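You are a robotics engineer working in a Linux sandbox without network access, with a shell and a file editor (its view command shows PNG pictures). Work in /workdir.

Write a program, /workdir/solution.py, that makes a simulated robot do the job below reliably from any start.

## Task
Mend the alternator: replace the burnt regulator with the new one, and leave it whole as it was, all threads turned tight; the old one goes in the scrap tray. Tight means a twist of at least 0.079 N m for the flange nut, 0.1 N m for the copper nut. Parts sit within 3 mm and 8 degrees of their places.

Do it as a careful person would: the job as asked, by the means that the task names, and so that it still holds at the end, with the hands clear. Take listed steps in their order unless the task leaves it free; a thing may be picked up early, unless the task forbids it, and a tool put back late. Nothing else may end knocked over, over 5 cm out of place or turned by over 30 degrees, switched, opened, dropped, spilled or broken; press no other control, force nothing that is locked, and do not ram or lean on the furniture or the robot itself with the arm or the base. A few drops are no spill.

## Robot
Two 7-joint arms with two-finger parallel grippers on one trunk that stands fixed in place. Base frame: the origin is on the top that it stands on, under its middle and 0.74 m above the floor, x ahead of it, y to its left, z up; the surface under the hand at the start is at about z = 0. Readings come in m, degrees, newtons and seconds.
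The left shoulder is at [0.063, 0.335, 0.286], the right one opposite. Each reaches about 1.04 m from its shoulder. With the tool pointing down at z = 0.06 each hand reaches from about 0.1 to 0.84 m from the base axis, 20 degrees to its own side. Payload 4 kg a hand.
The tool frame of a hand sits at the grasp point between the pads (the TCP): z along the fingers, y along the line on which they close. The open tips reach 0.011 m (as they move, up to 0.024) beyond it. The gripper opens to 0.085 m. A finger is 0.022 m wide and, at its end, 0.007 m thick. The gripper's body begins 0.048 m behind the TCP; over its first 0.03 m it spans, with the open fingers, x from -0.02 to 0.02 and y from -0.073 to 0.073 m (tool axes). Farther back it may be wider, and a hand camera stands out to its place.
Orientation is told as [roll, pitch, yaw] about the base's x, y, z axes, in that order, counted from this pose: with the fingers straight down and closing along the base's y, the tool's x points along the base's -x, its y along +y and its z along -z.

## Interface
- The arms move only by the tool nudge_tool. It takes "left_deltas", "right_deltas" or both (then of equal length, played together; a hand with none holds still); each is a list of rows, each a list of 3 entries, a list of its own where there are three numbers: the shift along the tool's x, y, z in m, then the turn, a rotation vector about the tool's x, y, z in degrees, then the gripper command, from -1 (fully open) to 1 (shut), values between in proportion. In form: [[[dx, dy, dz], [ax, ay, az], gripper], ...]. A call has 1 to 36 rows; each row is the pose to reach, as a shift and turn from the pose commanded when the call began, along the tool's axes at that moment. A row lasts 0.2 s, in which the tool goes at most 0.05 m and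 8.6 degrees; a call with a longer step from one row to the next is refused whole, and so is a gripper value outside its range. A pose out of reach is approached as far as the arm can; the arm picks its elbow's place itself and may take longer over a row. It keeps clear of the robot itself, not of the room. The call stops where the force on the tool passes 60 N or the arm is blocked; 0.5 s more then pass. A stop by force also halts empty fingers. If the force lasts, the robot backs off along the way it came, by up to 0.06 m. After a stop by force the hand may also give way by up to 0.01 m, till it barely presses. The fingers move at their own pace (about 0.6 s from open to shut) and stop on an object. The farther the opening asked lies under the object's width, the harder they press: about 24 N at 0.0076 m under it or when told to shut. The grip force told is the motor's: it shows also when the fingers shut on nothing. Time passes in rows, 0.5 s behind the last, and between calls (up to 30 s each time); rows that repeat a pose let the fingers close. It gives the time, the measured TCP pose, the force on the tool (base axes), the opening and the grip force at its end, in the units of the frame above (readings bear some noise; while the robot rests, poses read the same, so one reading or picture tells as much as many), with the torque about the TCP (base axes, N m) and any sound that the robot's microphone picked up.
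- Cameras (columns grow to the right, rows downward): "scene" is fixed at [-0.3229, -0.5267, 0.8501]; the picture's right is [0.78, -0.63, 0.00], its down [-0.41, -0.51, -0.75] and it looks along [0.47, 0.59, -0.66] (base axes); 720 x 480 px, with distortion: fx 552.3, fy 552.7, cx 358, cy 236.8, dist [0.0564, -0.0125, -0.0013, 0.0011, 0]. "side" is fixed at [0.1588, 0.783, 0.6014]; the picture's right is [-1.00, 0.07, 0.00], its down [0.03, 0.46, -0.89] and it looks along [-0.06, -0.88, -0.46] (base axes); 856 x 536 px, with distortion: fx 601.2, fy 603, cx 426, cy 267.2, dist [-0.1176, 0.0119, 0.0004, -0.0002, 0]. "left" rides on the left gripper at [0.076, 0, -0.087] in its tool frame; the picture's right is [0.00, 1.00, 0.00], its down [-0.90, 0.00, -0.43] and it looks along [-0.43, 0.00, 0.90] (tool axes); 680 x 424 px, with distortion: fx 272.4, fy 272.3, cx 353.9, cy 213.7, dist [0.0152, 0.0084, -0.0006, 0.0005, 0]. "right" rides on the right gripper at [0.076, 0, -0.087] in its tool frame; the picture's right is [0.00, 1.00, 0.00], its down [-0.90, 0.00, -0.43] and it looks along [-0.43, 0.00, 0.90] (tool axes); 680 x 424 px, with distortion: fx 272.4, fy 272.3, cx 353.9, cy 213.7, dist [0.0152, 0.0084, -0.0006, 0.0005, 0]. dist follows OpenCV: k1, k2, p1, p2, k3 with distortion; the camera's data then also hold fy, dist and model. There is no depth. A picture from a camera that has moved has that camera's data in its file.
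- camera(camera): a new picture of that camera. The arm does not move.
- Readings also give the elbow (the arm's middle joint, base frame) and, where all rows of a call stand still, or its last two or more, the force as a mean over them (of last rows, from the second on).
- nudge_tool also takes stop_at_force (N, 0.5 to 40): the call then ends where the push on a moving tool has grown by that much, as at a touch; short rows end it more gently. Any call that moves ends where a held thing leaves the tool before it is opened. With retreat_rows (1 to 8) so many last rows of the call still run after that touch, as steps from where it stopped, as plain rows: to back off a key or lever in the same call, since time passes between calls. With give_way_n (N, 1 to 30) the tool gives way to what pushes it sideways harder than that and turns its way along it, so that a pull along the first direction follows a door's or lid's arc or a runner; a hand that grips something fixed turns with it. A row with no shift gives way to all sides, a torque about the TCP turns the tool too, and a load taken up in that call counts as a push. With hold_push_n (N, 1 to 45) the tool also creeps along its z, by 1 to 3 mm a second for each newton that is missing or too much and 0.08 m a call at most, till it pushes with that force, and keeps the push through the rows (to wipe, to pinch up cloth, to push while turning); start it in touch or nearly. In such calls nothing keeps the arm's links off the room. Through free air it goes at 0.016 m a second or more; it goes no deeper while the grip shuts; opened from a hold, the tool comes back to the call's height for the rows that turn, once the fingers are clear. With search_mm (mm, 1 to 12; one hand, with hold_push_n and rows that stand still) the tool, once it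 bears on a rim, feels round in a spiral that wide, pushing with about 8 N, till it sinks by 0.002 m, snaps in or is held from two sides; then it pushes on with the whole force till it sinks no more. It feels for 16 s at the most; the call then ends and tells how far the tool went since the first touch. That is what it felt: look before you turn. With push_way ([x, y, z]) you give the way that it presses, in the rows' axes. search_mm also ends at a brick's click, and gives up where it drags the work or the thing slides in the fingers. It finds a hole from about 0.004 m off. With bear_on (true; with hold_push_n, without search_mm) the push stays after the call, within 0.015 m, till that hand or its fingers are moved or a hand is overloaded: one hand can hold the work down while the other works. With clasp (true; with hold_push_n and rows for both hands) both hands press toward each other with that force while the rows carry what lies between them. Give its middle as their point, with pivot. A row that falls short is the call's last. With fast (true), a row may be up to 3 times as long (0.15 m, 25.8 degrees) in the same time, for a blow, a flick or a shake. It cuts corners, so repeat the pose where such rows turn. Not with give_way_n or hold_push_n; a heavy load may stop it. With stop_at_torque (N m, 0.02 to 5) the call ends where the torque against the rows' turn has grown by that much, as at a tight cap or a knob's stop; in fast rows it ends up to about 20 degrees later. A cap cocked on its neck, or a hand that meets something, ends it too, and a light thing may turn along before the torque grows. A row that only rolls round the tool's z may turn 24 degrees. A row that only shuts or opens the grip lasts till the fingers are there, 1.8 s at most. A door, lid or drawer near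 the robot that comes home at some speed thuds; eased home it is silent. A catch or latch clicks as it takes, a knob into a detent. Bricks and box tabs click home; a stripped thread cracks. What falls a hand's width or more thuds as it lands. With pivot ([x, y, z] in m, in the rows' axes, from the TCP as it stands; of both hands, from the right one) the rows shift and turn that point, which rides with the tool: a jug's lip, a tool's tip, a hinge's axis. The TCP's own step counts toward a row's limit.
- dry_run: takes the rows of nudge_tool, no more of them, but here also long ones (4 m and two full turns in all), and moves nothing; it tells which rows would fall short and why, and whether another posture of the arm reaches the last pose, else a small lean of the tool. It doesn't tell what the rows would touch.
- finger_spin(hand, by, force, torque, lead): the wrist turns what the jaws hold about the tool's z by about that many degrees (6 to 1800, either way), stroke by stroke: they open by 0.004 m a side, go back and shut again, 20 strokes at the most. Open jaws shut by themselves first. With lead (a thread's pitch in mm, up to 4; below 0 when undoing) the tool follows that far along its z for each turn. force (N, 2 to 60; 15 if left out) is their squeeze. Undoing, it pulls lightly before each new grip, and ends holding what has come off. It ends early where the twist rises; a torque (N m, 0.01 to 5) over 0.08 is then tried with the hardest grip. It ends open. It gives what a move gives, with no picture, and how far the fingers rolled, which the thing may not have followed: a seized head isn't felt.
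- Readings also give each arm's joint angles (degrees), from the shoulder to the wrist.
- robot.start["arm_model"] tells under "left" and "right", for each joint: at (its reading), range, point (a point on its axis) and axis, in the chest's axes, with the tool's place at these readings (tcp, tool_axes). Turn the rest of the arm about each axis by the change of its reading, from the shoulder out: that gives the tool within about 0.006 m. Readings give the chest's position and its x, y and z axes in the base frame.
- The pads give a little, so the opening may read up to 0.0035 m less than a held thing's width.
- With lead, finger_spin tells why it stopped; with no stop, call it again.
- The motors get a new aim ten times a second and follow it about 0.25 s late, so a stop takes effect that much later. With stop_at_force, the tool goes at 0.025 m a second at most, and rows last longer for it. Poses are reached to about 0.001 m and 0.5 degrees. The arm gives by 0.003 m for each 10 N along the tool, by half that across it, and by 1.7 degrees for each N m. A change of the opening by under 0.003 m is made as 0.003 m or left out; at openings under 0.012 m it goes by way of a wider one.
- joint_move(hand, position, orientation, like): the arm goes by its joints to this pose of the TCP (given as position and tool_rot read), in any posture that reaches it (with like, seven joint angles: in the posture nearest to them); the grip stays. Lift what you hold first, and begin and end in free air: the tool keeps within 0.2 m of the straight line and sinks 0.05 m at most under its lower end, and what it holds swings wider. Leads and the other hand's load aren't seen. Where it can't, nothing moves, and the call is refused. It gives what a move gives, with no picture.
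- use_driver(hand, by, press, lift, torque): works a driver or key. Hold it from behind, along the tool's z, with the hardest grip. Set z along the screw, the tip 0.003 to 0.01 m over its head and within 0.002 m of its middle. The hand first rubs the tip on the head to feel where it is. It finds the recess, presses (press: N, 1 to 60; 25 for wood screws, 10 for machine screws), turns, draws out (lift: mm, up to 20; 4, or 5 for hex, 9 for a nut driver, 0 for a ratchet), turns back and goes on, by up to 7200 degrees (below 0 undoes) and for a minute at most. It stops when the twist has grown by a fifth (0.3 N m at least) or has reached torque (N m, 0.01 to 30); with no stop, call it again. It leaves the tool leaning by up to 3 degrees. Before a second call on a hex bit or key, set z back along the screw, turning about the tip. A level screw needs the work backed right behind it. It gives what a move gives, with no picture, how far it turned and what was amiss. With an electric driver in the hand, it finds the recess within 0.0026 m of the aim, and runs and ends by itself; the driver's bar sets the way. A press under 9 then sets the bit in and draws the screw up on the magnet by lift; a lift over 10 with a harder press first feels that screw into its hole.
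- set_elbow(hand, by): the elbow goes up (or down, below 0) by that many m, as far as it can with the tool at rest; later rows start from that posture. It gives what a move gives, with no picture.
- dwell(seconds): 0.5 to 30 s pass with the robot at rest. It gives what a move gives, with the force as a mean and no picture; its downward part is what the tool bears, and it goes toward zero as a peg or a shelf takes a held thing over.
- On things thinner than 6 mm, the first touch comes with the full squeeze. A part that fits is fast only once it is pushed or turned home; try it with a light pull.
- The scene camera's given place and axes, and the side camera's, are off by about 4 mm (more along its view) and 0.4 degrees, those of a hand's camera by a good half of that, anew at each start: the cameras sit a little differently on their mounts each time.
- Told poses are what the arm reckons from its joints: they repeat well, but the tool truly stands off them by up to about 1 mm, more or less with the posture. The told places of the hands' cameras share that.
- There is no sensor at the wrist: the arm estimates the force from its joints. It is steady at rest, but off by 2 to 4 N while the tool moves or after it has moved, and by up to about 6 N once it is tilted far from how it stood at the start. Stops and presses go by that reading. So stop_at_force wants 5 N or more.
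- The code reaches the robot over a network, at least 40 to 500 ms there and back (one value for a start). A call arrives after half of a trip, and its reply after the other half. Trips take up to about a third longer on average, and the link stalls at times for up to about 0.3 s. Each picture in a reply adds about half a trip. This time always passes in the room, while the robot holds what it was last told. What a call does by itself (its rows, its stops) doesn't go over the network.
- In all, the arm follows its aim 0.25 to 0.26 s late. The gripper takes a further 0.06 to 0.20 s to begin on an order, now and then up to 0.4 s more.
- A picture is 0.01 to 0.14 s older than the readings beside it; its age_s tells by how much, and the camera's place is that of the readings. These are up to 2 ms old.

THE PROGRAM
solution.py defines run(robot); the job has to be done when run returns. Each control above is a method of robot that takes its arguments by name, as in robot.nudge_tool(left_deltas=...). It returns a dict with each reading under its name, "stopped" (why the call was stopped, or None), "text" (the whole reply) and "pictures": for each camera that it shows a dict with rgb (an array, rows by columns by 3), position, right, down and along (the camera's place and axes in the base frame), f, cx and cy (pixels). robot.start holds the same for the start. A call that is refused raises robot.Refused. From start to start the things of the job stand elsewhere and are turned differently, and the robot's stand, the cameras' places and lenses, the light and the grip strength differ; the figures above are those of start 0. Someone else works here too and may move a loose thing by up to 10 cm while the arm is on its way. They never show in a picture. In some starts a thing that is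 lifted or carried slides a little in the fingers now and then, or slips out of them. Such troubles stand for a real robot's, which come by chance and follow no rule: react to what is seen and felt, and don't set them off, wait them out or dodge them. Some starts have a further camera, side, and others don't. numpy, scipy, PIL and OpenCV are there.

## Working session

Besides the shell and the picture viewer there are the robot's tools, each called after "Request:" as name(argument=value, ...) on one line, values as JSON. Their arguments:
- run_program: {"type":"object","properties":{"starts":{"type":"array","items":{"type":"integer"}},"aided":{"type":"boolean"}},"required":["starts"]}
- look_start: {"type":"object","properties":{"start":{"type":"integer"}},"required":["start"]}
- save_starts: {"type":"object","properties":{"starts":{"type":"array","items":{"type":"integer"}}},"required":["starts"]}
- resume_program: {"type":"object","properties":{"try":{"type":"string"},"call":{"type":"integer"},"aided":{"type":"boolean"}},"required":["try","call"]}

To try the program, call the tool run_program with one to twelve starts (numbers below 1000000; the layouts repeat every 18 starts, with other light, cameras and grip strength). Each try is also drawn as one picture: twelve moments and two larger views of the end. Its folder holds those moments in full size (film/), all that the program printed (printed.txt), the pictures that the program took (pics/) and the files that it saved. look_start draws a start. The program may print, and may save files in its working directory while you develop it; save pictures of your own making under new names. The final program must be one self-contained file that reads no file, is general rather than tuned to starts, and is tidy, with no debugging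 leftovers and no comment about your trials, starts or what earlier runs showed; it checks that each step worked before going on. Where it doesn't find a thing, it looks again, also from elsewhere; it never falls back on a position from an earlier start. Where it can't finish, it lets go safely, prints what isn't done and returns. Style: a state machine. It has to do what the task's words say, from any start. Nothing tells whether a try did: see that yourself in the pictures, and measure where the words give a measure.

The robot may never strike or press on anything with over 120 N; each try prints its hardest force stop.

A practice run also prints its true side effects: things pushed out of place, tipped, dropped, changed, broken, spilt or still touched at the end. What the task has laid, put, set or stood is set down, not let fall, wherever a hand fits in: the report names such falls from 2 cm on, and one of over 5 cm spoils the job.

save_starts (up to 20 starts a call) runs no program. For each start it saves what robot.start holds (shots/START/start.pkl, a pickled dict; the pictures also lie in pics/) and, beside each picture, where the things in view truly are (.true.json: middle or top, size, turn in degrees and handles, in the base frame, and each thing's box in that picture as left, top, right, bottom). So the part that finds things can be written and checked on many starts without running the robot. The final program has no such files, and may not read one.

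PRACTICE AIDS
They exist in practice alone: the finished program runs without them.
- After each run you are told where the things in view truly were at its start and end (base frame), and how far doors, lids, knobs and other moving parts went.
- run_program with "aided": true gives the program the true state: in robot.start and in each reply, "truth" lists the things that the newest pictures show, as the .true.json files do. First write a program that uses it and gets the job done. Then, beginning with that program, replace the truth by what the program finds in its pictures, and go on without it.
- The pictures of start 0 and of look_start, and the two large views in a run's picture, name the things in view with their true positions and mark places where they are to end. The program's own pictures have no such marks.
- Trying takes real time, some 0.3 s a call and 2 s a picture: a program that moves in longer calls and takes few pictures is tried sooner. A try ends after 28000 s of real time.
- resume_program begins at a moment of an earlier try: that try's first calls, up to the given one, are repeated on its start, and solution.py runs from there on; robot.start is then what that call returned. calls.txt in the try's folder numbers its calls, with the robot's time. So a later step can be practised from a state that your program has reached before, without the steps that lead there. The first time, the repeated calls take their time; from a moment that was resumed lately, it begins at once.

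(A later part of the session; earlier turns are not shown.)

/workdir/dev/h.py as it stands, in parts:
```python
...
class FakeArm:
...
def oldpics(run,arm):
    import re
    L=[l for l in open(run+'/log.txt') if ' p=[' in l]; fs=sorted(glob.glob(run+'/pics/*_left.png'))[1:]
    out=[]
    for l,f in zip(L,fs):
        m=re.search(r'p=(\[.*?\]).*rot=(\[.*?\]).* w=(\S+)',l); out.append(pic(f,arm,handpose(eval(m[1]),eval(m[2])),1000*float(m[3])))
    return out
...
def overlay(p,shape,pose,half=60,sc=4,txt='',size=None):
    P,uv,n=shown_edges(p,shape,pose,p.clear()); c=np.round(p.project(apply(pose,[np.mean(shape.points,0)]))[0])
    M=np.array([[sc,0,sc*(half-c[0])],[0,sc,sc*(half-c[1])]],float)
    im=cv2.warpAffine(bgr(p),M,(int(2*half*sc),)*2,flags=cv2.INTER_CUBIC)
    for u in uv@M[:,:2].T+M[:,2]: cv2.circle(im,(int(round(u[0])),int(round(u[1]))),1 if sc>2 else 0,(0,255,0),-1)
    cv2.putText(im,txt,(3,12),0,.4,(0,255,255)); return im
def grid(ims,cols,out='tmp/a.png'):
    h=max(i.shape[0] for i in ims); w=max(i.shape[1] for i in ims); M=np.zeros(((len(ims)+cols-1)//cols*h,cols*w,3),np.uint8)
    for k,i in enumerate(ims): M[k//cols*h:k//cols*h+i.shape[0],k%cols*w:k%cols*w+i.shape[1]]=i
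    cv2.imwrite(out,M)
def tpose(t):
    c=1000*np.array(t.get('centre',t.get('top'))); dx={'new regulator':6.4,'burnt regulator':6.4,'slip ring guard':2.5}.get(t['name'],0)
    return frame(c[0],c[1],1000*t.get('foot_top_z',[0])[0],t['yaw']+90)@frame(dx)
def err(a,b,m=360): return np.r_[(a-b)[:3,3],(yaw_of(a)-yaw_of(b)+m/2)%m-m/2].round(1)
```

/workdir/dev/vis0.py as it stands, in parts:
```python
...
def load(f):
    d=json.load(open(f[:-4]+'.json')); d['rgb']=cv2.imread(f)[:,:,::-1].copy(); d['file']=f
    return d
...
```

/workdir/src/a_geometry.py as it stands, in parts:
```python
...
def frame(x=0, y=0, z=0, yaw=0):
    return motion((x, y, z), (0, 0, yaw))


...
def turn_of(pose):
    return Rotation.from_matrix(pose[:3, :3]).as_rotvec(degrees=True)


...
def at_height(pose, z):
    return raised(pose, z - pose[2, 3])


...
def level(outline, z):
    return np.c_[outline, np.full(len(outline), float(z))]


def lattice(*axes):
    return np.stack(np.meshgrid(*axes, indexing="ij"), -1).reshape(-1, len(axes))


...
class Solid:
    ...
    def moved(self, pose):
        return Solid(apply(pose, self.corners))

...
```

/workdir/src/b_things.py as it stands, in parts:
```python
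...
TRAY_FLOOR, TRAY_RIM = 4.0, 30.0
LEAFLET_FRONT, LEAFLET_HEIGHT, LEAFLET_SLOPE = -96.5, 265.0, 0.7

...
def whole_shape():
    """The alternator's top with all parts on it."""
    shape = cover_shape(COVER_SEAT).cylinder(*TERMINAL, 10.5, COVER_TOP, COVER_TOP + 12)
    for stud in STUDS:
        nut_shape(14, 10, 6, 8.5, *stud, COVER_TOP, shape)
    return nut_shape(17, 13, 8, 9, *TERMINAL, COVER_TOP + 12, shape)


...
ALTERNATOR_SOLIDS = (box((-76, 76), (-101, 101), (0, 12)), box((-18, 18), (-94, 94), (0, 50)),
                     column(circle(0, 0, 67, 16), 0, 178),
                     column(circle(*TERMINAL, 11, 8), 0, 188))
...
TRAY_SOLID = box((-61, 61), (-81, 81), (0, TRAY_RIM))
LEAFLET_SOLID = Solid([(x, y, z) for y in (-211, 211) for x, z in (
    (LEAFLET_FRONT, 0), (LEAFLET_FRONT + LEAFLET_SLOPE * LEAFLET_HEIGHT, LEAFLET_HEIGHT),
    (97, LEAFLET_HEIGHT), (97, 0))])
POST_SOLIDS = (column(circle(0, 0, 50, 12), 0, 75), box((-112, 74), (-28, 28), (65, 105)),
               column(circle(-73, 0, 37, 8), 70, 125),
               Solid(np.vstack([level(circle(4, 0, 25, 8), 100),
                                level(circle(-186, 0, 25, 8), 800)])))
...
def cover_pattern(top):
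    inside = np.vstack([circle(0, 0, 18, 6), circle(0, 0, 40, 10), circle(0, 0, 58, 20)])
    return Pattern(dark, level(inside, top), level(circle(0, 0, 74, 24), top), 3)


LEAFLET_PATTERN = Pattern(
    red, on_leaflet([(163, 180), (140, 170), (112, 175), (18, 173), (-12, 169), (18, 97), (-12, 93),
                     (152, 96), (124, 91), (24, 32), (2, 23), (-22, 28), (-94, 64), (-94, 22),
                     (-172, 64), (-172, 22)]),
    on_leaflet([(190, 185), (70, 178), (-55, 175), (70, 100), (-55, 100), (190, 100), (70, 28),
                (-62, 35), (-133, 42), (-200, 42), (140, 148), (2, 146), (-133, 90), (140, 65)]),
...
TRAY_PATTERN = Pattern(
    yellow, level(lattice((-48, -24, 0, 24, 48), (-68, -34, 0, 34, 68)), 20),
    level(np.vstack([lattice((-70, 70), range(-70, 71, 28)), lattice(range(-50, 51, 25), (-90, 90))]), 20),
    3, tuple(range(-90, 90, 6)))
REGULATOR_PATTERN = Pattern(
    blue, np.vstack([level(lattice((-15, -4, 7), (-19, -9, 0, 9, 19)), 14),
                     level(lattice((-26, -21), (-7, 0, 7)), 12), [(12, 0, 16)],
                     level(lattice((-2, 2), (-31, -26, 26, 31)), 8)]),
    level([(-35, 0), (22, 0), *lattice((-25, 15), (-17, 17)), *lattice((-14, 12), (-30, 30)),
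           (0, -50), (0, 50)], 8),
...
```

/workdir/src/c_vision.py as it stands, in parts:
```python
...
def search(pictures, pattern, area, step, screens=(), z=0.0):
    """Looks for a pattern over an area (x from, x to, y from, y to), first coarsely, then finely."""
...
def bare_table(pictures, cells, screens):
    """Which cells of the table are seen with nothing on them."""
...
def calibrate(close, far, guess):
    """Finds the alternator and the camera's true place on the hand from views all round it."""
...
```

```bash
cd /workdir; cat dev/h.py; echo ------; cat dev/lib1.py; echo ------; cat dev/t1.py; echo -----; cat dev/t2.py; echo ----; cat dev/mk.sh dev/mont.py
```

```text
import json,glob,os,sys,time
for f in sorted(glob.glob('/workdir/src/[a-z]_*.py')): exec(compile(open(f).read(),f,'exec'))
np.set_printoptions(precision=2,suppress=True,linewidth=160)
class FakeArm:
    def __init__(s): s.mount_error=np.eye(4)
def rd(f):
    d=json.load(open(f[:-4]+'.json')); d['rgb']=cv2.imread(f)[:,:,::-1].copy(); return d
def pic(f,arm,hand,opening):
    arm.pose=hand; arm.opening=opening; p=Picture(rd(f),arm); p.file=f; return p
def handpose(p,rpy): return motion(1000*np.array(p),Rotation.from_euler('xyz',rpy,degrees=True).as_rotvec(degrees=True))@frame(yaw=180)
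def oldpics(run,arm):
    import re
    L=[l for l in open(run+'/log.txt') if ' p=[' in l]; fs=sorted(glob.glob(run+'/pics/*_left.png'))[1:]
    out=[]
    for l,f in zip(L,fs):
        m=re.search(r'p=(\[.*?\]).*rot=(\[.*?\]).* w=(\S+)',l); out.append(pic(f,arm,handpose(eval(m[1]),eval(m[2])),1000*float(m[3])))
    return out
def bgr(p,g=0.8): return (np.clip(p.tone*0.8,0,1)**g*255).astype(np.uint8)[...,::-1].copy()
def overlay(p,shape,pose,half=60,sc=4,txt='',size=None):
    P,uv,n=shown_edges(p,shape,pose,p.clear()); c=np.round(p.project(apply(pose,[np.mean(shape.points,0)]))[0])
    M=np.array([[sc,0,sc*(half-c[0])],[0,sc,sc*(half-c[1])]],float)
    im=cv2.warpAffine(bgr(p),M,(int(2*half*sc),)*2,flags=cv2.INTER_CUBIC)
    for u in uv@M[:,:2].T+M[:,2]: cv2.circle(im,(int(round(u[0])),int(round(u[1]))),1 if sc>2 else 0,(0,255,0),-1)
    cv2.putText(im,txt,(3,12),0,.4,(0,255,255)); return im
def grid(ims,cols,out='tmp/a.png'):
    h=max(i.shape[0] for i in ims); w=max(i.shape[1] for i in ims); M=np.zeros(((len(ims)+cols-1)//cols*h,cols*w,3),np.uint8)
    for k,i in enumerate(ims): M[k//cols*h:k//cols*h+i.shape[0],k%cols*w:k%cols*w+i.shape[1]]=i
    cv2.imwrite(out,M)
def tpose(t):
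    c=1000*np.array(t.get('centre',t.get('top'))); dx={'new regulator':6.4,'burnt regulator':6.4,'slip ring guard':2.5}.get(t['name'],0)
    return frame(c[0],c[1],1000*t.get('foot_top_z',[0])[0],t['yaw']+90)@frame(dx)
def err(a,b,m=360): return np.r_[(a-b)[:3,3],(yaw_of(a)-yaw_of(b)+m/2)%m-m/2].round(1)
------
import math, json, time
import numpy as np, cv2
from scipy.spatial.transform import Rotation as Rot
LOG=open('log.txt','w')
def log(*a): print(*a,file=LOG,flush=True)
R0 = np.diag([-1.0, 1.0, -1.0])
def wrap(a): return (a+180)%360-180
def rot_of(rpy): return Rot.from_euler('xyz', rpy, degrees=True).as_matrix() @ R0
def rpy_of(R): return Rot.from_matrix(R @ R0).as_euler('xyz', degrees=True)
def rv(v): return Rot.from_rotvec(v,degrees=True).as_matrix()
def down(yaw, pitch=0.0, roll=0.0): return rot_of([roll, pitch, yaw])
def split(R):
    z=R[:,2]; ax=np.cross([0,0,-1],z); s=np.linalg.norm(ax)
    lean=ax/s*math.degrees(math.atan2(s,-z[2])) if s>1e-9 else np.zeros(3)
    M=rv(-lean)@R@R0
    return math.degrees(math.atan2(M[1,0],M[0,0])),lean
def grip(w): return float(np.clip(1 - 2*w/0.085, -1, 1))
def tr(r, name, k=0):
    ts = [t for t in r.get('truth', []) if t['name'] == name]
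    return ts[k] if len(ts) > k else None
def ptr(r, *names):
    for t in r.get('truth', []):
        if not names or t['name'] in names: log('    TRUTH', t['name'], t.get('centre', t.get('top')), t.get('yaw'), t.get('tilt'), t.get('foot_top_z'))
def note(r):
    log('    TEXT', [l for l in r['text'].split('\n') if not l.startswith(('left_','right_','chest','clock')) and 'joints allow' not in l])
class Arm:
    def __init__(s, robot, hand, g=None):
        s.robot, s.hand = robot, hand; s.sign=1 if hand=='left' else -1
        s.base=np.array([0.06,0.33*s.sign]); s.sync(robot.start)
        s.g = g if g is not None else (1.0 if robot.start[hand+'_grasp_force']>5 else grip(robot.start[hand+'_width']))
    def sync(s, r):
        s.r = r; s.p = s.pos(); s.R = rot_of(r[s.hand+'_tool_rot'])
    def pos(s): return np.array(s.r[s.hand+'_position'], float)
    def az(s,p,R):
        w=p-0.31*R[:,2]; return math.degrees(math.atan2(w[1]-s.base[1],w[0]-s.base[0]))
    def play(s,poses,gs,free=True,**kw):
        while poses:
            part,poses=poses[:36],poses[36:]; g,gs=gs[:36],gs[36:]
            rows=[[list(map(float,s.R.T@(p-s.p))),list(map(float,Rot.from_matrix(s.R.T@R).as_rotvec(degrees=True))),float(x)] for (p,R),x in zip(part,g)]
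            r=s.robot.nudge_tool(**{s.hand+'_deltas':rows},**kw); s.r=r; s.g=g[-1]
            err=s.pos()-part[-1][0]
            if r['stopped'] or np.linalg.norm(err)>0.008: s.sync(r); note(r); return r
            s.p,s.R=part[-1]
            if free: s.p=s.p+0.4*err; s.R=s.R@rv(0.4*Rot.from_matrix(s.R.T@rot_of(r[s.hand+'_tool_rot'])).as_rotvec(degrees=True))
        return r
    def move(s,p=None,R=None,g=None,step=0.045,hold=1,free=True,**kw):
        p=s.p if p is None else np.asarray(p,float); R=s.R if R is None else R; g=s.g if g is None else g
        y0,l0=split(s.R); y1,l1=split(R); a0,a1=s.az(s.p,s.R),s.az(p,R)
        q=-s.sign*s.r[s.hand+'_joint angles'][6]
        w0=q+wrap(y0-a0-180-q); w1=wrap(y1-a1-180); dy=w1-w0+a1-a0
        if abs(wrap(y1-y0))<3 and np.linalg.norm((p-s.p)[:2])<0.02: dy=wrap(y1-y0)
        n=max(1,math.ceil(np.linalg.norm(p-s.p)/step),math.ceil(math.hypot(dy,np.linalg.norm(l1-l0))/8.2))
        poses=[(s.p+(p-s.p)*t,rv(l0+(l1-l0)*t)@down(y0+dy*t)) for t in (np.arange(n)+1)/n]; poses+=[poses[-1]]*hold
        return s.play(poses,[g]*len(poses),free,**kw)
    def seq(s,steps,**kw):
        poses=[];gs=[];z0=a0=0
        for z,a,g in steps:
            n=max(1,math.ceil(abs(a-a0)/23.9))
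            for t in (np.arange(n)+1)/n: poses.append((s.p+s.R[:,2]*(z0+(z-z0)*t),s.R@rv([0,0,a0+(a-a0)*t]))); gs.append(g)
            z0,a0=z,a
        return s.play(poses,gs,False,**kw)
    def jaws(s,g): return s.play([(s.p,s.R)],[g],False)
    def snap(s,tag=''):
        r=s.robot.camera(camera=s.hand); s.brief(tag); return r
    def brief(s, tag=''):
        r=s.r; h=s.hand
        log(f"[{r['clock']:.0f}] {tag} p={r[h+'_position']} e={np.round((s.pos()-s.p)*1e3,1)} rot={r[h+'_tool_rot']} F={r[h+'_contact_force']} Tz={r[h+'_torque'][2]} w={r[h+'_width']} gf={r[h+'_grasp_force']} q7={r[h+'_joint angles'][6]} {r['stopped'] or ''}")
------
exec(open('/workdir/dev/h.py').read())
ims=[];ov=[]
for run in sorted(glob.glob('runs/013_*')):
    arm=FakeArm(); P=oldpics(run,arm); T=json.load(open(run+'/truth.json')); S=P[:4]; t0=time.time()
    alt,q=search(S,cover_pattern(161),(50,500,-350,350),8,POST_SOLIDS); o=[run[-2:],'alt',err(alt,tpose(T['alternator cover']))[:2],round(float(q),2)]
    alt,q=fit_edges(P[4:],whole_shape(),alt,(5,5,1,0,0,3),reaches=(10,7,5,3,2,1.5,1.5),calibrate=True); o+=[err(alt,tpose(T['alternator cover'])@frame(z=-129)),round(q,2),arm.mount_error[:3,3].round(1),turn_of(arm.mount_error)]
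    print(*o); ov.append(overlay(P[5],whole_shape(),alt,125,1.6,run[-2:]))
    alt=at_height(alt,0); sc=[s.moved(alt) for s in ALTERNATOR_SOLIDS]+list(POST_SOLIDS)
    lf,q=search(S,LEAFLET_PATTERN,(250,600,-350,400),10); o=['   leaf',err(lf,tpose(T['alternator leaflet'])),round(float(q),2)]; sc.append(LEAFLET_SOLID.moved(lf))
    tr,q=search(S,TRAY_PATTERN,(-50,520,-380,380),10,sc); o+=['tray',err(tr,tpose(T['scrap']),180),round(float(q),2)]; sc.append(TRAY_SOLID.moved(tr))
    rg,q=search(S,REGULATOR_PATTERN,(-50,520,-380,380),6,sc); o+=['reg',err(rg,tpose(T['new regulator'])),round(float(q),2),round(time.time()-t0)]
    print(*o)
    xs,ys=np.arange(550,-60,-4),np.arange(450,-450,-4); b=bare_table(S,level(lattice(xs,ys),0),sc).reshape(len(xs),-1)
    ims.append(cv2.resize(np.dstack([b*255]*3).astype(np.uint8),None,fx=1.8,fy=1.8,interpolation=0))
im=bgr(P[5]); im[~P[5].clear(sc[4:],0)]//=np.array([1,2,1],np.uint8); ims.append(cv2.resize(im,None,fx=.6,fy=.6))
grid(ims,4); grid(ov,4,'tmp/b.png')
-----
exec(open('/workdir/dev/h.py').read())
ims=[]
for run in sorted(glob.glob('runs/013_*')):
    arm=FakeArm(); P=oldpics(run,arm); T=json.load(open(run+'/truth.json')); S=P[:4]
    t=tpose(T['alternator cover'])@frame(z=-129)
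    alt,q=fit_edges(P[4:]+[P[0],P[3]],whole_shape(),t@frame(2,-2),(5,5,0,0,0,3),reaches=(10,7,5,3,2,1.5,1.5),calibrate=True)
    p=P[5]; dh=(inverse(p.hand)@p.camera)[:3,3]-(inverse(p.hand)@p.told)[:3,3]
    print(run[-2:],err(alt,t),round(q,2),dh.round(1),turn_of(arm.mount_error),(inverse(p.hand)@p.told)[:3,3],[err(fit_edges([p],whole_shape(),alt,(3,3,0,0,0,3))[0],alt)[[0,1,3]] for p in P[4:]])
    # rectify the plane x=11 of the hand
    row=[]
    for side in (1,-1):
        Y,Z=np.meshgrid(side*(p.opening/2+np.linspace(-8,14,220)),np.linspace(-18,12,300)); uv=p.project(apply(p.hand,np.stack([0*Y+11,Y,Z],-1))).astype(np.float32)
        row.append(cv2.remap(np.mean([k.tone for k in P],0).astype(np.float32),uv,None,cv2.INTER_CUBIC))
    im=(np.clip(np.hstack(row),0,1)**.55*255).astype(np.uint8)[...,::-1].copy()
    for o in (0,220):
        for x in (80,155): cv2.line(im,(o+x,0),(o+x,40),(0,255,0)); cv2.line(im,(o+x,260),(o+x,300),(0,255,0))
        y=int((18-finger_reach(p.opening))*10); cv2.line(im,(o,y),(o+50,y),(0,255,0))
    ims.append(im)
grid(ims,3)
----
#!/bin/bash
cat /workdir/dev/lib1.py "$1" > /workdir/solution.py
import sys,cv2,numpy as np
# usage: mont.py out cols scale [crop=x0,y0,x1,y1] [rot] files...
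out,cols,scale=sys.argv[1],int(sys.argv[2]),float(sys.argv[3])
fs=sys.argv[4:]; crop=None; rot=False; gam=1.0
while fs and (fs[0].startswith('crop=') or fs[0]=='rot' or fs[0].startswith('gam=')):
    if fs[0]=='rot': rot=True
    elif fs[0].startswith('gam='): gam=float(fs[0][4:])
    else: crop=list(map(int,fs[0][5:].split(',')))
    fs=fs[1:]
import os
if os.path.exists(out): os.remove(out)
fs=[f for f in fs if os.path.exists(f) or print("missing",f)]
ims=[]
for f in fs:
    im=cv2.imread(f)
    if crop: im=im[crop[1]:crop[3],crop[0]:crop[2]]
    if rot: im=im[::-1,::-1]
    if gam!=1: im=(255*(im/255.)**gam).astype(np.uint8)
    im=cv2.resize(im,None,fx=scale,fy=scale,interpolation=cv2.INTER_CUBIC if scale>1 else cv2.INTER_AREA)
    p=f.split('/')
    cv2.putText(im,(p[-3][:14]+' ' if len(p)>2 else '')+p[-1][:-4],(3,14),0,0.45,(0,255,255),1)
    ims.append(im)
h=max(i.shape[0] for i in ims); w=max(i.shape[1] for i in ims)
rows=(len(ims)+cols-1)//cols
M=np.zeros((rows*h,cols*w,3),np.uint8)
for k,i in enumerate(ims): M[k//cols*h:k//cols*h+i.shape[0],k%cols*w:k%cols*w+i.shape[1]]=i
cv2.imwrite(out,M)
```

View /workdir/start0/pics/000_scene.png

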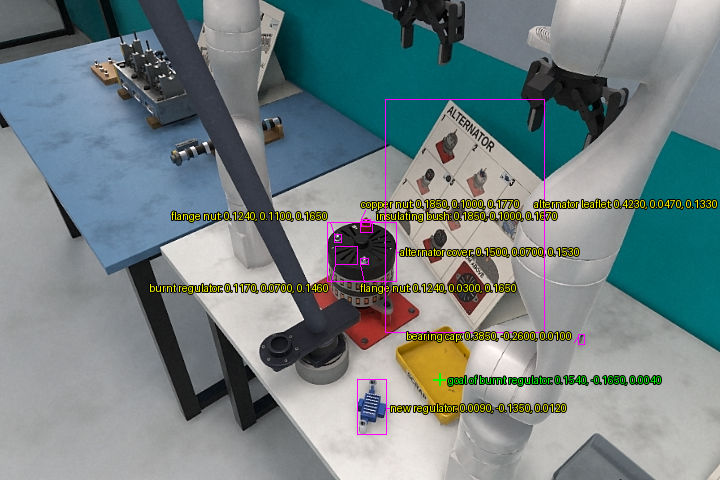

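```bash
cd /workdir; cat dev/e9.py; echo -----; cat dev/e10.py; echo ----; cat dev/e11.py; python3 -c "
import json
T=json.load(open('runs/013_start18/truth.json'))
for k,v in T.items(): print(k,v)
"
```

```text
def nuty(r,name,P):
    ts=[t for t in r.get('truth',[]) if t['name']==name]
    if not ts: return None
    t=min(ts,key=lambda t:np.hypot(t['centre'][0]-P[0],t['centre'][1]-P[1])); return t['centre'],t['yaw'],t['tilt']
def probe(L,P,name,yaw,af,n=14,d=3):
    L.move(P+[0,0,0.012],down(yaw),g=grip(af+0.01)); L.move(P,step=0.005,hold=2); L.jaws(1)
    for k in range(n):
        r=L.seq([(0,d if k else 0,1)]+[(0,d if k else 0,1)]*4)
        log('probe',k*d,'rot',r['left_tool_rot'][2],'Tz',r['left_torque'][2],'w',r['left_width'],nuty(r,name,P),r['stopped'],[l for l in r['text'].split('\n') if 'sound' in l or 'heard' in l])
    L.jaws(grip(af+0.01)); r=L.seq([(0,0,L.g)]*5); log('open Tz',r['left_torque'][2],nuty(r,name,P))
def rundown(L,P,name,af,lead,z0,tq):
    # P: seat TCP, z0 start z
    for k in range(10):
        r=L.seq([(lead*300/360,300,1)],stop_at_torque=tq,**({}))
        L.brief('turn'); log('   ',nuty(r,name,P))
        if r['stopped']: note(r); break
        r=L.seq([(0,0,grip(af+0.009)),(0,-300,grip(af+0.009)),(0,-300,1)]); L.brief('regrip')
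    L.jaws(grip(af+0.009))
def run(robot):
    L = Arm(robot,'left')
    C=np.array([0.1497,0.0702,0])
    S1=C+[-0.0264,0.040,0]; S2=C+[-0.0264,-0.040,0]; B=C+[0.0347,0.030,0]
    L.move(S1+[0,0,0.215],down(0))
    probe(L,S1+[0,0,0.187],'flange nut',0,0.010)
    L.move(S1+[0,0,0.3]);
    L.move([0.28,0.16,0.3],down(120),g=grip(0.03)); L.move([0.28,0.16,0.3],down(-120)); L.brief('x'); L.move([0.28,0.16,0.3],down(120)); L.move([0.28,0.16,0.07]); L.move([0.28,0.16,0.026],step=0.02); L.jaws(1); L.snap('nut shut')
    L.move([0.28,0.16,0.3]); L.move(S2+[0,0,0.3],down(-105)); L.move(S2+[0,0,0.205]); L.snap('nut over'); ptr(L.r,'flange nut')
    L.move(S2+[0,0,0.1925],step=0.002,hold=2,free=False,stop_at_force=8); L.snap('down'); ptr(L.r,'flange nut')
    rundown(L,S2,'flange nut',0.010,0.001,0.1925,0.1)
    y=nuty(L.r,'flange nut',S2)[1]
    probe(L,S2+[0,0,0.187],'flange nut',(y%60)+60,0.010)
    for tq in (0.2,0.4,1.0):
        r=robot.finger_spin(hand='left',by=120,lead=1.0,torque=tq); L.sync(r); L.brief('spin %s'%tq); note(r); log(nuty(r,'flange nut',S2))
    L.g=grip(r['left_width']); L.move(S2+[0,0,0.3],down(90),step=0.02)
    L.move([0.31,0.25,0.3],g=grip(0.035)); L.move([0.31,0.25,0.07]); L.snap('bush'); L.move([0.31,0.25,0.026],step=0.02); L.jaws(1); L.snap('bush shut')
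    L.move([0.31,0.25,0.3]); L.move(B+[0,0,0.3]); L.move(B+[0,0,0.22]); L.snap('bush over')
    L.move(B+[0,0,0.186],step=0.003,hold=2,free=False,stop_at_force=8); L.snap('down'); ptr(L.r,'insulating bush'); L.jaws(grip(0.035)); L.move(B+[0,0,0.3],step=0.03)
    L.move([0.30,0.20,0.3],down(120),g=grip(0.03)); L.move([0.30,0.20,0.07]); L.snap('copper'); L.move([0.30,0.20,0.026],step=0.02); L.jaws(1); L.snap('copper shut')
    L.move([0.3,0.2,0.3]); L.move(B+[0,0,0.3],down(-90)); L.move(B+[0,0,0.22]); L.snap('nut over'); ptr(L.r,'copper nut')
    L.move(B+[0,0,0.206],step=0.002,hold=2,free=False,stop_at_force=8); L.snap('down'); ptr(L.r,'copper nut')
    rundown(L,B,'copper nut',0.013,0.00125,0.206,0.13)
    y=nuty(L.r,'copper nut',B)[1]
    probe(L,B+[0,0,0.199],'copper nut',(y%60)+60,0.013)
    for tq in (0.2,0.4,1.0):
        r=robot.finger_spin(hand='left',by=120,lead=1.25,torque=tq); L.sync(r); L.brief('spin %s'%tq); note(r); log(nuty(r,'copper nut',B))
    L.g=grip(r['left_width']); L.move(B+[0,0,0.23],step=0.02); L.snap('end')
-----

def run(robot):
    L = Arm(robot,'left'); Rr = Arm(robot,'right')
    Rr.move([0.30,-0.52,0.42])
    L.move([0.32,0.2,0.45]); L.move([0.32,0.36,0.32],down(180),g=-1); robot.camera(camera='side'); L.snap()
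    L.move(None,down(90)); robot.camera(camera='side'); L.snap()
    L.move(g=grip(0.03)); robot.camera(camera='side'); L.snap()
    L.move(None,down(270),g=1); robot.camera(camera='side'); L.snap()
    L.move([0.3,0.2,0.35],down(180),g=-1)
    L.move([0.12,0.0,0.30],down(180)); L.snap()
    L.move([0.1,-0.12,0.25],down(135)); L.snap()
    L.move([0.03,-0.14,0.2],down(90)); L.snap()
    L.move([0.03,-0.14,0.1],down(90)); L.snap()
    for y in (-0.12,-0.10,-0.08,-0.06):
      for yaw in (90,180,270):
        R=down(yaw); p=np.array([0.02,y,0.026])
        rows=[[list(map(float,L.R.T@(q-L.p))),list(map(float,Rot.from_matrix(L.R.T@Q).as_rotvec(degrees=True))),-0.3] for q,Q in [(np.array([0.1,-0.15,0.3]),down(90)),(np.array([0.1,-0.15,0.3]),down((90+yaw)/2)),(np.array([0.1,-0.15,0.3]),R),(p+[0,0,0.27],R),(p,R)]]
        r=robot.dry_run(left_deltas=rows); log(y,yaw,r['text'], [k for k in r if k!='text'])
    L.move([0.1,-0.15,0.3])
----

def run(robot):
    L = Arm(robot,'left'); Rr = Arm(robot,'right')
    Rr.move([0.30,-0.52,0.42],down(0))
    T={}
    for p in [(0.33,0.17),(0.35,-0.12),(0.13,-0.13),(0.17,0.10)]:
        L.move([*p,0.38],down(90)); r=L.snap('survey'); T.update({t['name']:t for t in r['truth']})
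    json.dump(T,open('truth.json','w'))
    c=np.array(T['alternator cover']['centre']); az=math.degrees(math.atan2(c[1]-0.33,c[0]-0.06))
    for h,z in ((az,0.27),(az-120,0.22),(az,0.22),(az+120,0.22)):
        R=down(h+180); p=np.array([c[0],c[1],z])+R@[-0.015,0,0]
        L.move(p,R); L.snap('alt')
    L.move(p+[0,0,0.1])
new regulator {'name': 'new regulator', 'centre': [0.009, -0.135, 0.012], 'size': [0.093, 0.046, 0.024], 'yaw': 38.0, 'tilt': 0, 'foot_top_z': [0.0, 0.024]}
alternator cover {'name': 'alternator cover', 'centre': [0.15, 0.07, 0.153], 'size': [0.129, 0.129, 0.048], 'yaw': -90.0, 'tilt': 0, 'foot_top_z': [0.129, 0.177]}
insulating bush {'name': 'insulating bush', 'centre': [0.185, 0.1, 0.167], 'size': [0.021, 0.021, 0.012], 'yaw': -90.0, 'tilt': 0, 'foot_top_z': [0.161, 0.173]}
flange nut {'name': 'flange nut', 'centre': [0.124, 0.03, 0.165], 'size': [0.014, 0.014, 0.008], 'yaw': -90.0, 'tilt': 0, 'foot_top_z': [0.161, 0.17]}
copper nut {'name': 'copper nut', 'centre': [0.185, 0.1, 0.177], 'size': [0.017, 0.017, 0.009], 'yaw': -90.0, 'tilt': 0, 'foot_top_z': [0.173, 0.182]}
burnt regulator {'name': 'burnt regulator', 'centre': [0.117, 0.07, 0.146], 'size': [0.093, 0.046, 0.024], 'yaw': -90.0, 'tilt': 0, 'foot_top_z': [0.134, 0.158]}
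scrap {'name': 'scrap', 'top': [0.154, -0.166, 0.004], 'size': [0.154, 0.114], 'yaw': -100.0}
alternator leaflet {'name': 'alternator leaflet', 'centre': [0.423, 0.046, 0.133], 'size': [0.42, 0.193, 0.265], 'yaw': -106.0, 'tilt': 0, 'foot_top_z': [0.0, 0.265]}
clear lid {'name': 'clear lid', 'centre': [0.19, -0.495, 0.032], 'size': [0.191, 0.115, 0.064], 'yaw': -90.0, 'tilt': 0, 'foot_top_z': [0.0, 0.064]}
fuse board leaflet {'name': 'fuse board leaflet', 'centre': [0.424, -0.75, 0.133], 'size': [0.42, 0.193, 0.265], 'yaw': -90.0, 'tilt': 0, 'foot_top_z': [0.0, 0.265]}
bearing cap {'name': 'bearing cap', 'centre': [0.385, -0.26, 0.01], 'size': [0.016, 0.06, 0.02], 'yaw': -92.0, 'tilt': 0, 'foot_top_z': [0.0, 0.02]}
scrap tray {'name': 'scrap tray', 'centre': [0.154, -0.166, 0.015], 'size': [0.16, 0.12, 0.03], 'yaw': -100.0, 'tilt': 0, 'foot_top_z': [0.0, 0.03]}
```

```bash
cd /workdir; sed -i 's/-96.5, 265.0, 0.7/-96.5, 265.0, 0.6/' src/b_things.py
cat > dev/t1.py <<'E'
exec(open('/workdir/dev/h.py').read())
ims=[];ov=[]
for run in sorted(glob.glob('runs/013_*')):
    arm=FakeArm(); P=oldpics(run,arm); T=json.load(open(run+'/truth.json')); S=P[:4]; t0=time.time()
    alt,q=search(S,cover_pattern(161),(50,500,-350,350),8,POST_SOLIDS); o=[run[-2:],'alt',err(alt,tpose(T['alternator cover']))[:2],round(float(q),2)]
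    alt,q=calibrate(P[4:],[P[0],P[3]],alt); o+=[err(alt,tpose(T['alternator cover'])@frame(z=-129)),round(q,2),arm.mount_error[:3,3].round(1),turn_of(arm.mount_error),round(time.time()-t0)]
    print(*o); ov.append(overlay(P[5],whole_shape(),alt,125,1.6,run[-2:]))
    alt=at_height(alt,0); sc=[s.moved(alt) for s in ALTERNATOR_SOLIDS]+list(POST_SOLIDS)
    lf,q=search(S,LEAFLET_PATTERN,(250,600,-350,400),10); o=['   leaf',err(lf,tpose(T['alternator leaflet'])),round(float(q),2)]; sc.append(LEAFLET_SOLID.moved(lf))
    tr,q=search(S,TRAY_PATTERN,(-50,520,-380,380),10,sc); o+=['tray',err(tr,tpose(T['scrap']),180),round(float(q),2)]; sc.append(TRAY_SOLID.moved(tr))
    rg,q=search(S,REGULATOR_PATTERN,(-50,520,-380,380),6,sc); o+=['reg',err(rg,tpose(T['new regulator'])),round(float(q),2),round(time.time()-t0)]
    print(*o)
    xs,ys=np.arange(550,-60,-4),np.arange(450,-450,-4); b=bare_table(S,level(lattice(xs,ys),0),sc).reshape(len(xs),-1)
    ims.append(cv2.resize(np.dstack([b*255]*3).astype(np.uint8),None,fx=1.6,fy=1.6,interpolation=0))
grid(ims,4); grid(ov,4,'tmp/b.png')
E
python3 dev/t1.py
```

```text
18 alt [2. 0.] 0.72 [ -0.1  -0.8   0.  -12.6] 0.48 [ 1.5 -0.3  3.6] [-0.14  0.1   0.02] 1
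   leaf [-0.5 -1.   0.  -1. ] 0.66 tray [-1.5  1.   0.  -0.5] 0.95 reg [ 0.4  0.5  0.  -3. ] 0.82 9
19 alt [0. 2.] 0.75 [ -0.1   1.2   0.  -12.6] 0.55 [-1.8 -1.5  3.5] [0.05 0.34 0.02] 1
   leaf [-0.5  0.   0.  -1. ] 0.77 tray [0.  3.  0.  0.5] 0.94 reg [ 0.4  1.3  0.  -0.5] 0.75 9
20 alt [4. 0.] 0.75 [-0.4 -0.5  0.  -7.5] 0.6 [ 1.9 -1.9  0.3] [-0.02  0.06 -0.09] 1
   leaf [-0.5 -0.5  0.  -1. ] 0.67 tray [-1.   2.   0.  -0.5] 0.94 reg [-0.7  1.6  0.  -2. ] 0.75 8
21 alt [ 0. -4.] 0.72 [ -1.    0.8   0.  -12.9] 0.53 [ 0.7  0.4 -2.9] [-0.4  -0.32  0.25] 1
   leaf [ 3.  0.  0. -1.] 0.75 tray [ 0.5 -1.5  0.   1. ] 0.95 reg [-2.8  1.3  0.  -0. ] 0.79 10
22 alt [ 2. -2.] 0.75 [  0.1   1.    0.  -12.4] 0.52 [-0.6  2.   1.8] [ 0.17  0.11 -0.09] 1
   leaf [ 0.  3.  0. -1.] 0.65 tray [-1.   2.5  0.   0. ] 0.93 reg [ 0.4  0.   0.  -0.5] 0.79 10
23 alt [ 2. -2.] 0.67 [  0.3   1.8   0.  -17.6] 0.37 [0.  0.2 2.4] [-0.1   0.16  0.22] 1
   leaf [ 2.5  3.   0.  -1. ] 0.73 tray [ 0.   1.5  0.  -0.5] 0.95 reg [0.5 2.8 0.  1. ] 0.79 9
24 alt [ 4. -2.] 0.68 [  0.3   0.9   0.  -20. ] 0.62 [ 3.1 -0.6  6.3] [-0.11  0.1  -0.1 ] 1
   leaf [ 0.5  0.5  0.  -1. ] 0.69 tray [ 0.  2.  0. -1.] 0.95 reg [0.5 1.7 0.  1.5] 0.88 10
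25 alt [2. 2.] 0.74 [  1.    0.1   0.  -12.2] 0.49 [ 0.4 -2.  -1.1] [ 0.31  0.23 -0.47] 1
   leaf [ 2.  3.  0. -1.] 0.68 tray [0.5 0.  0.  0.5] 0.95 reg [ 0.6 -0.   0.   0.5] 0.83 9
26 alt [6. 0.] 0.73 [  1.3  -0.6   0.  -12.4] 0.47 [ 1.  -2.  -0.8] [-0.08  0.32 -0.15] 1
   leaf [ 2.5  1.   0.  -1. ] 0.74 tray [0.5 2.5 0.  0.5] 0.94 reg [ 1.2 -0.5  0.   1. ] 0.74 9
33 alt [ 2. -2.] 0.73 [ -1.3   0.6   0.  -12.6] 0.48 [ 0.8  0.1 -3.5] [-0.23  0.24  0.14] 1
   leaf [-0.5  2.5  0.  -1. ] 0.59 tray [-1.5  2.   0.  -1. ] 0.95 reg [-0.7  1.7  0.   1.5] 0.79 9
34 alt [0. 0.] 0.67 [ -0.3  -0.2   0.  -12.6] 0.5 [ 0.9 -0.4 -4. ] [-0.21 -0.09 -0.07] 1
   leaf [ 1.  -1.5  0.  -1. ] 0.74 tray [-1.  -0.5  0.  -1.5] 0.95 reg [ 1.2  0.2  0.  -1.5] 0.81 9
35 alt [0. 0.] 0.66 [ -0.6   1.    0.  -12.6] 0.48 [-1.9  0.6 -0.5] [0.2  0.05 0.26] 1
   leaf [ 0.  1.  0. -1.] 0.76 tray [-1.   3.   0.   0.5] 0.94 reg [-0.4  0.5  0.   0.5] 0.85 9
```

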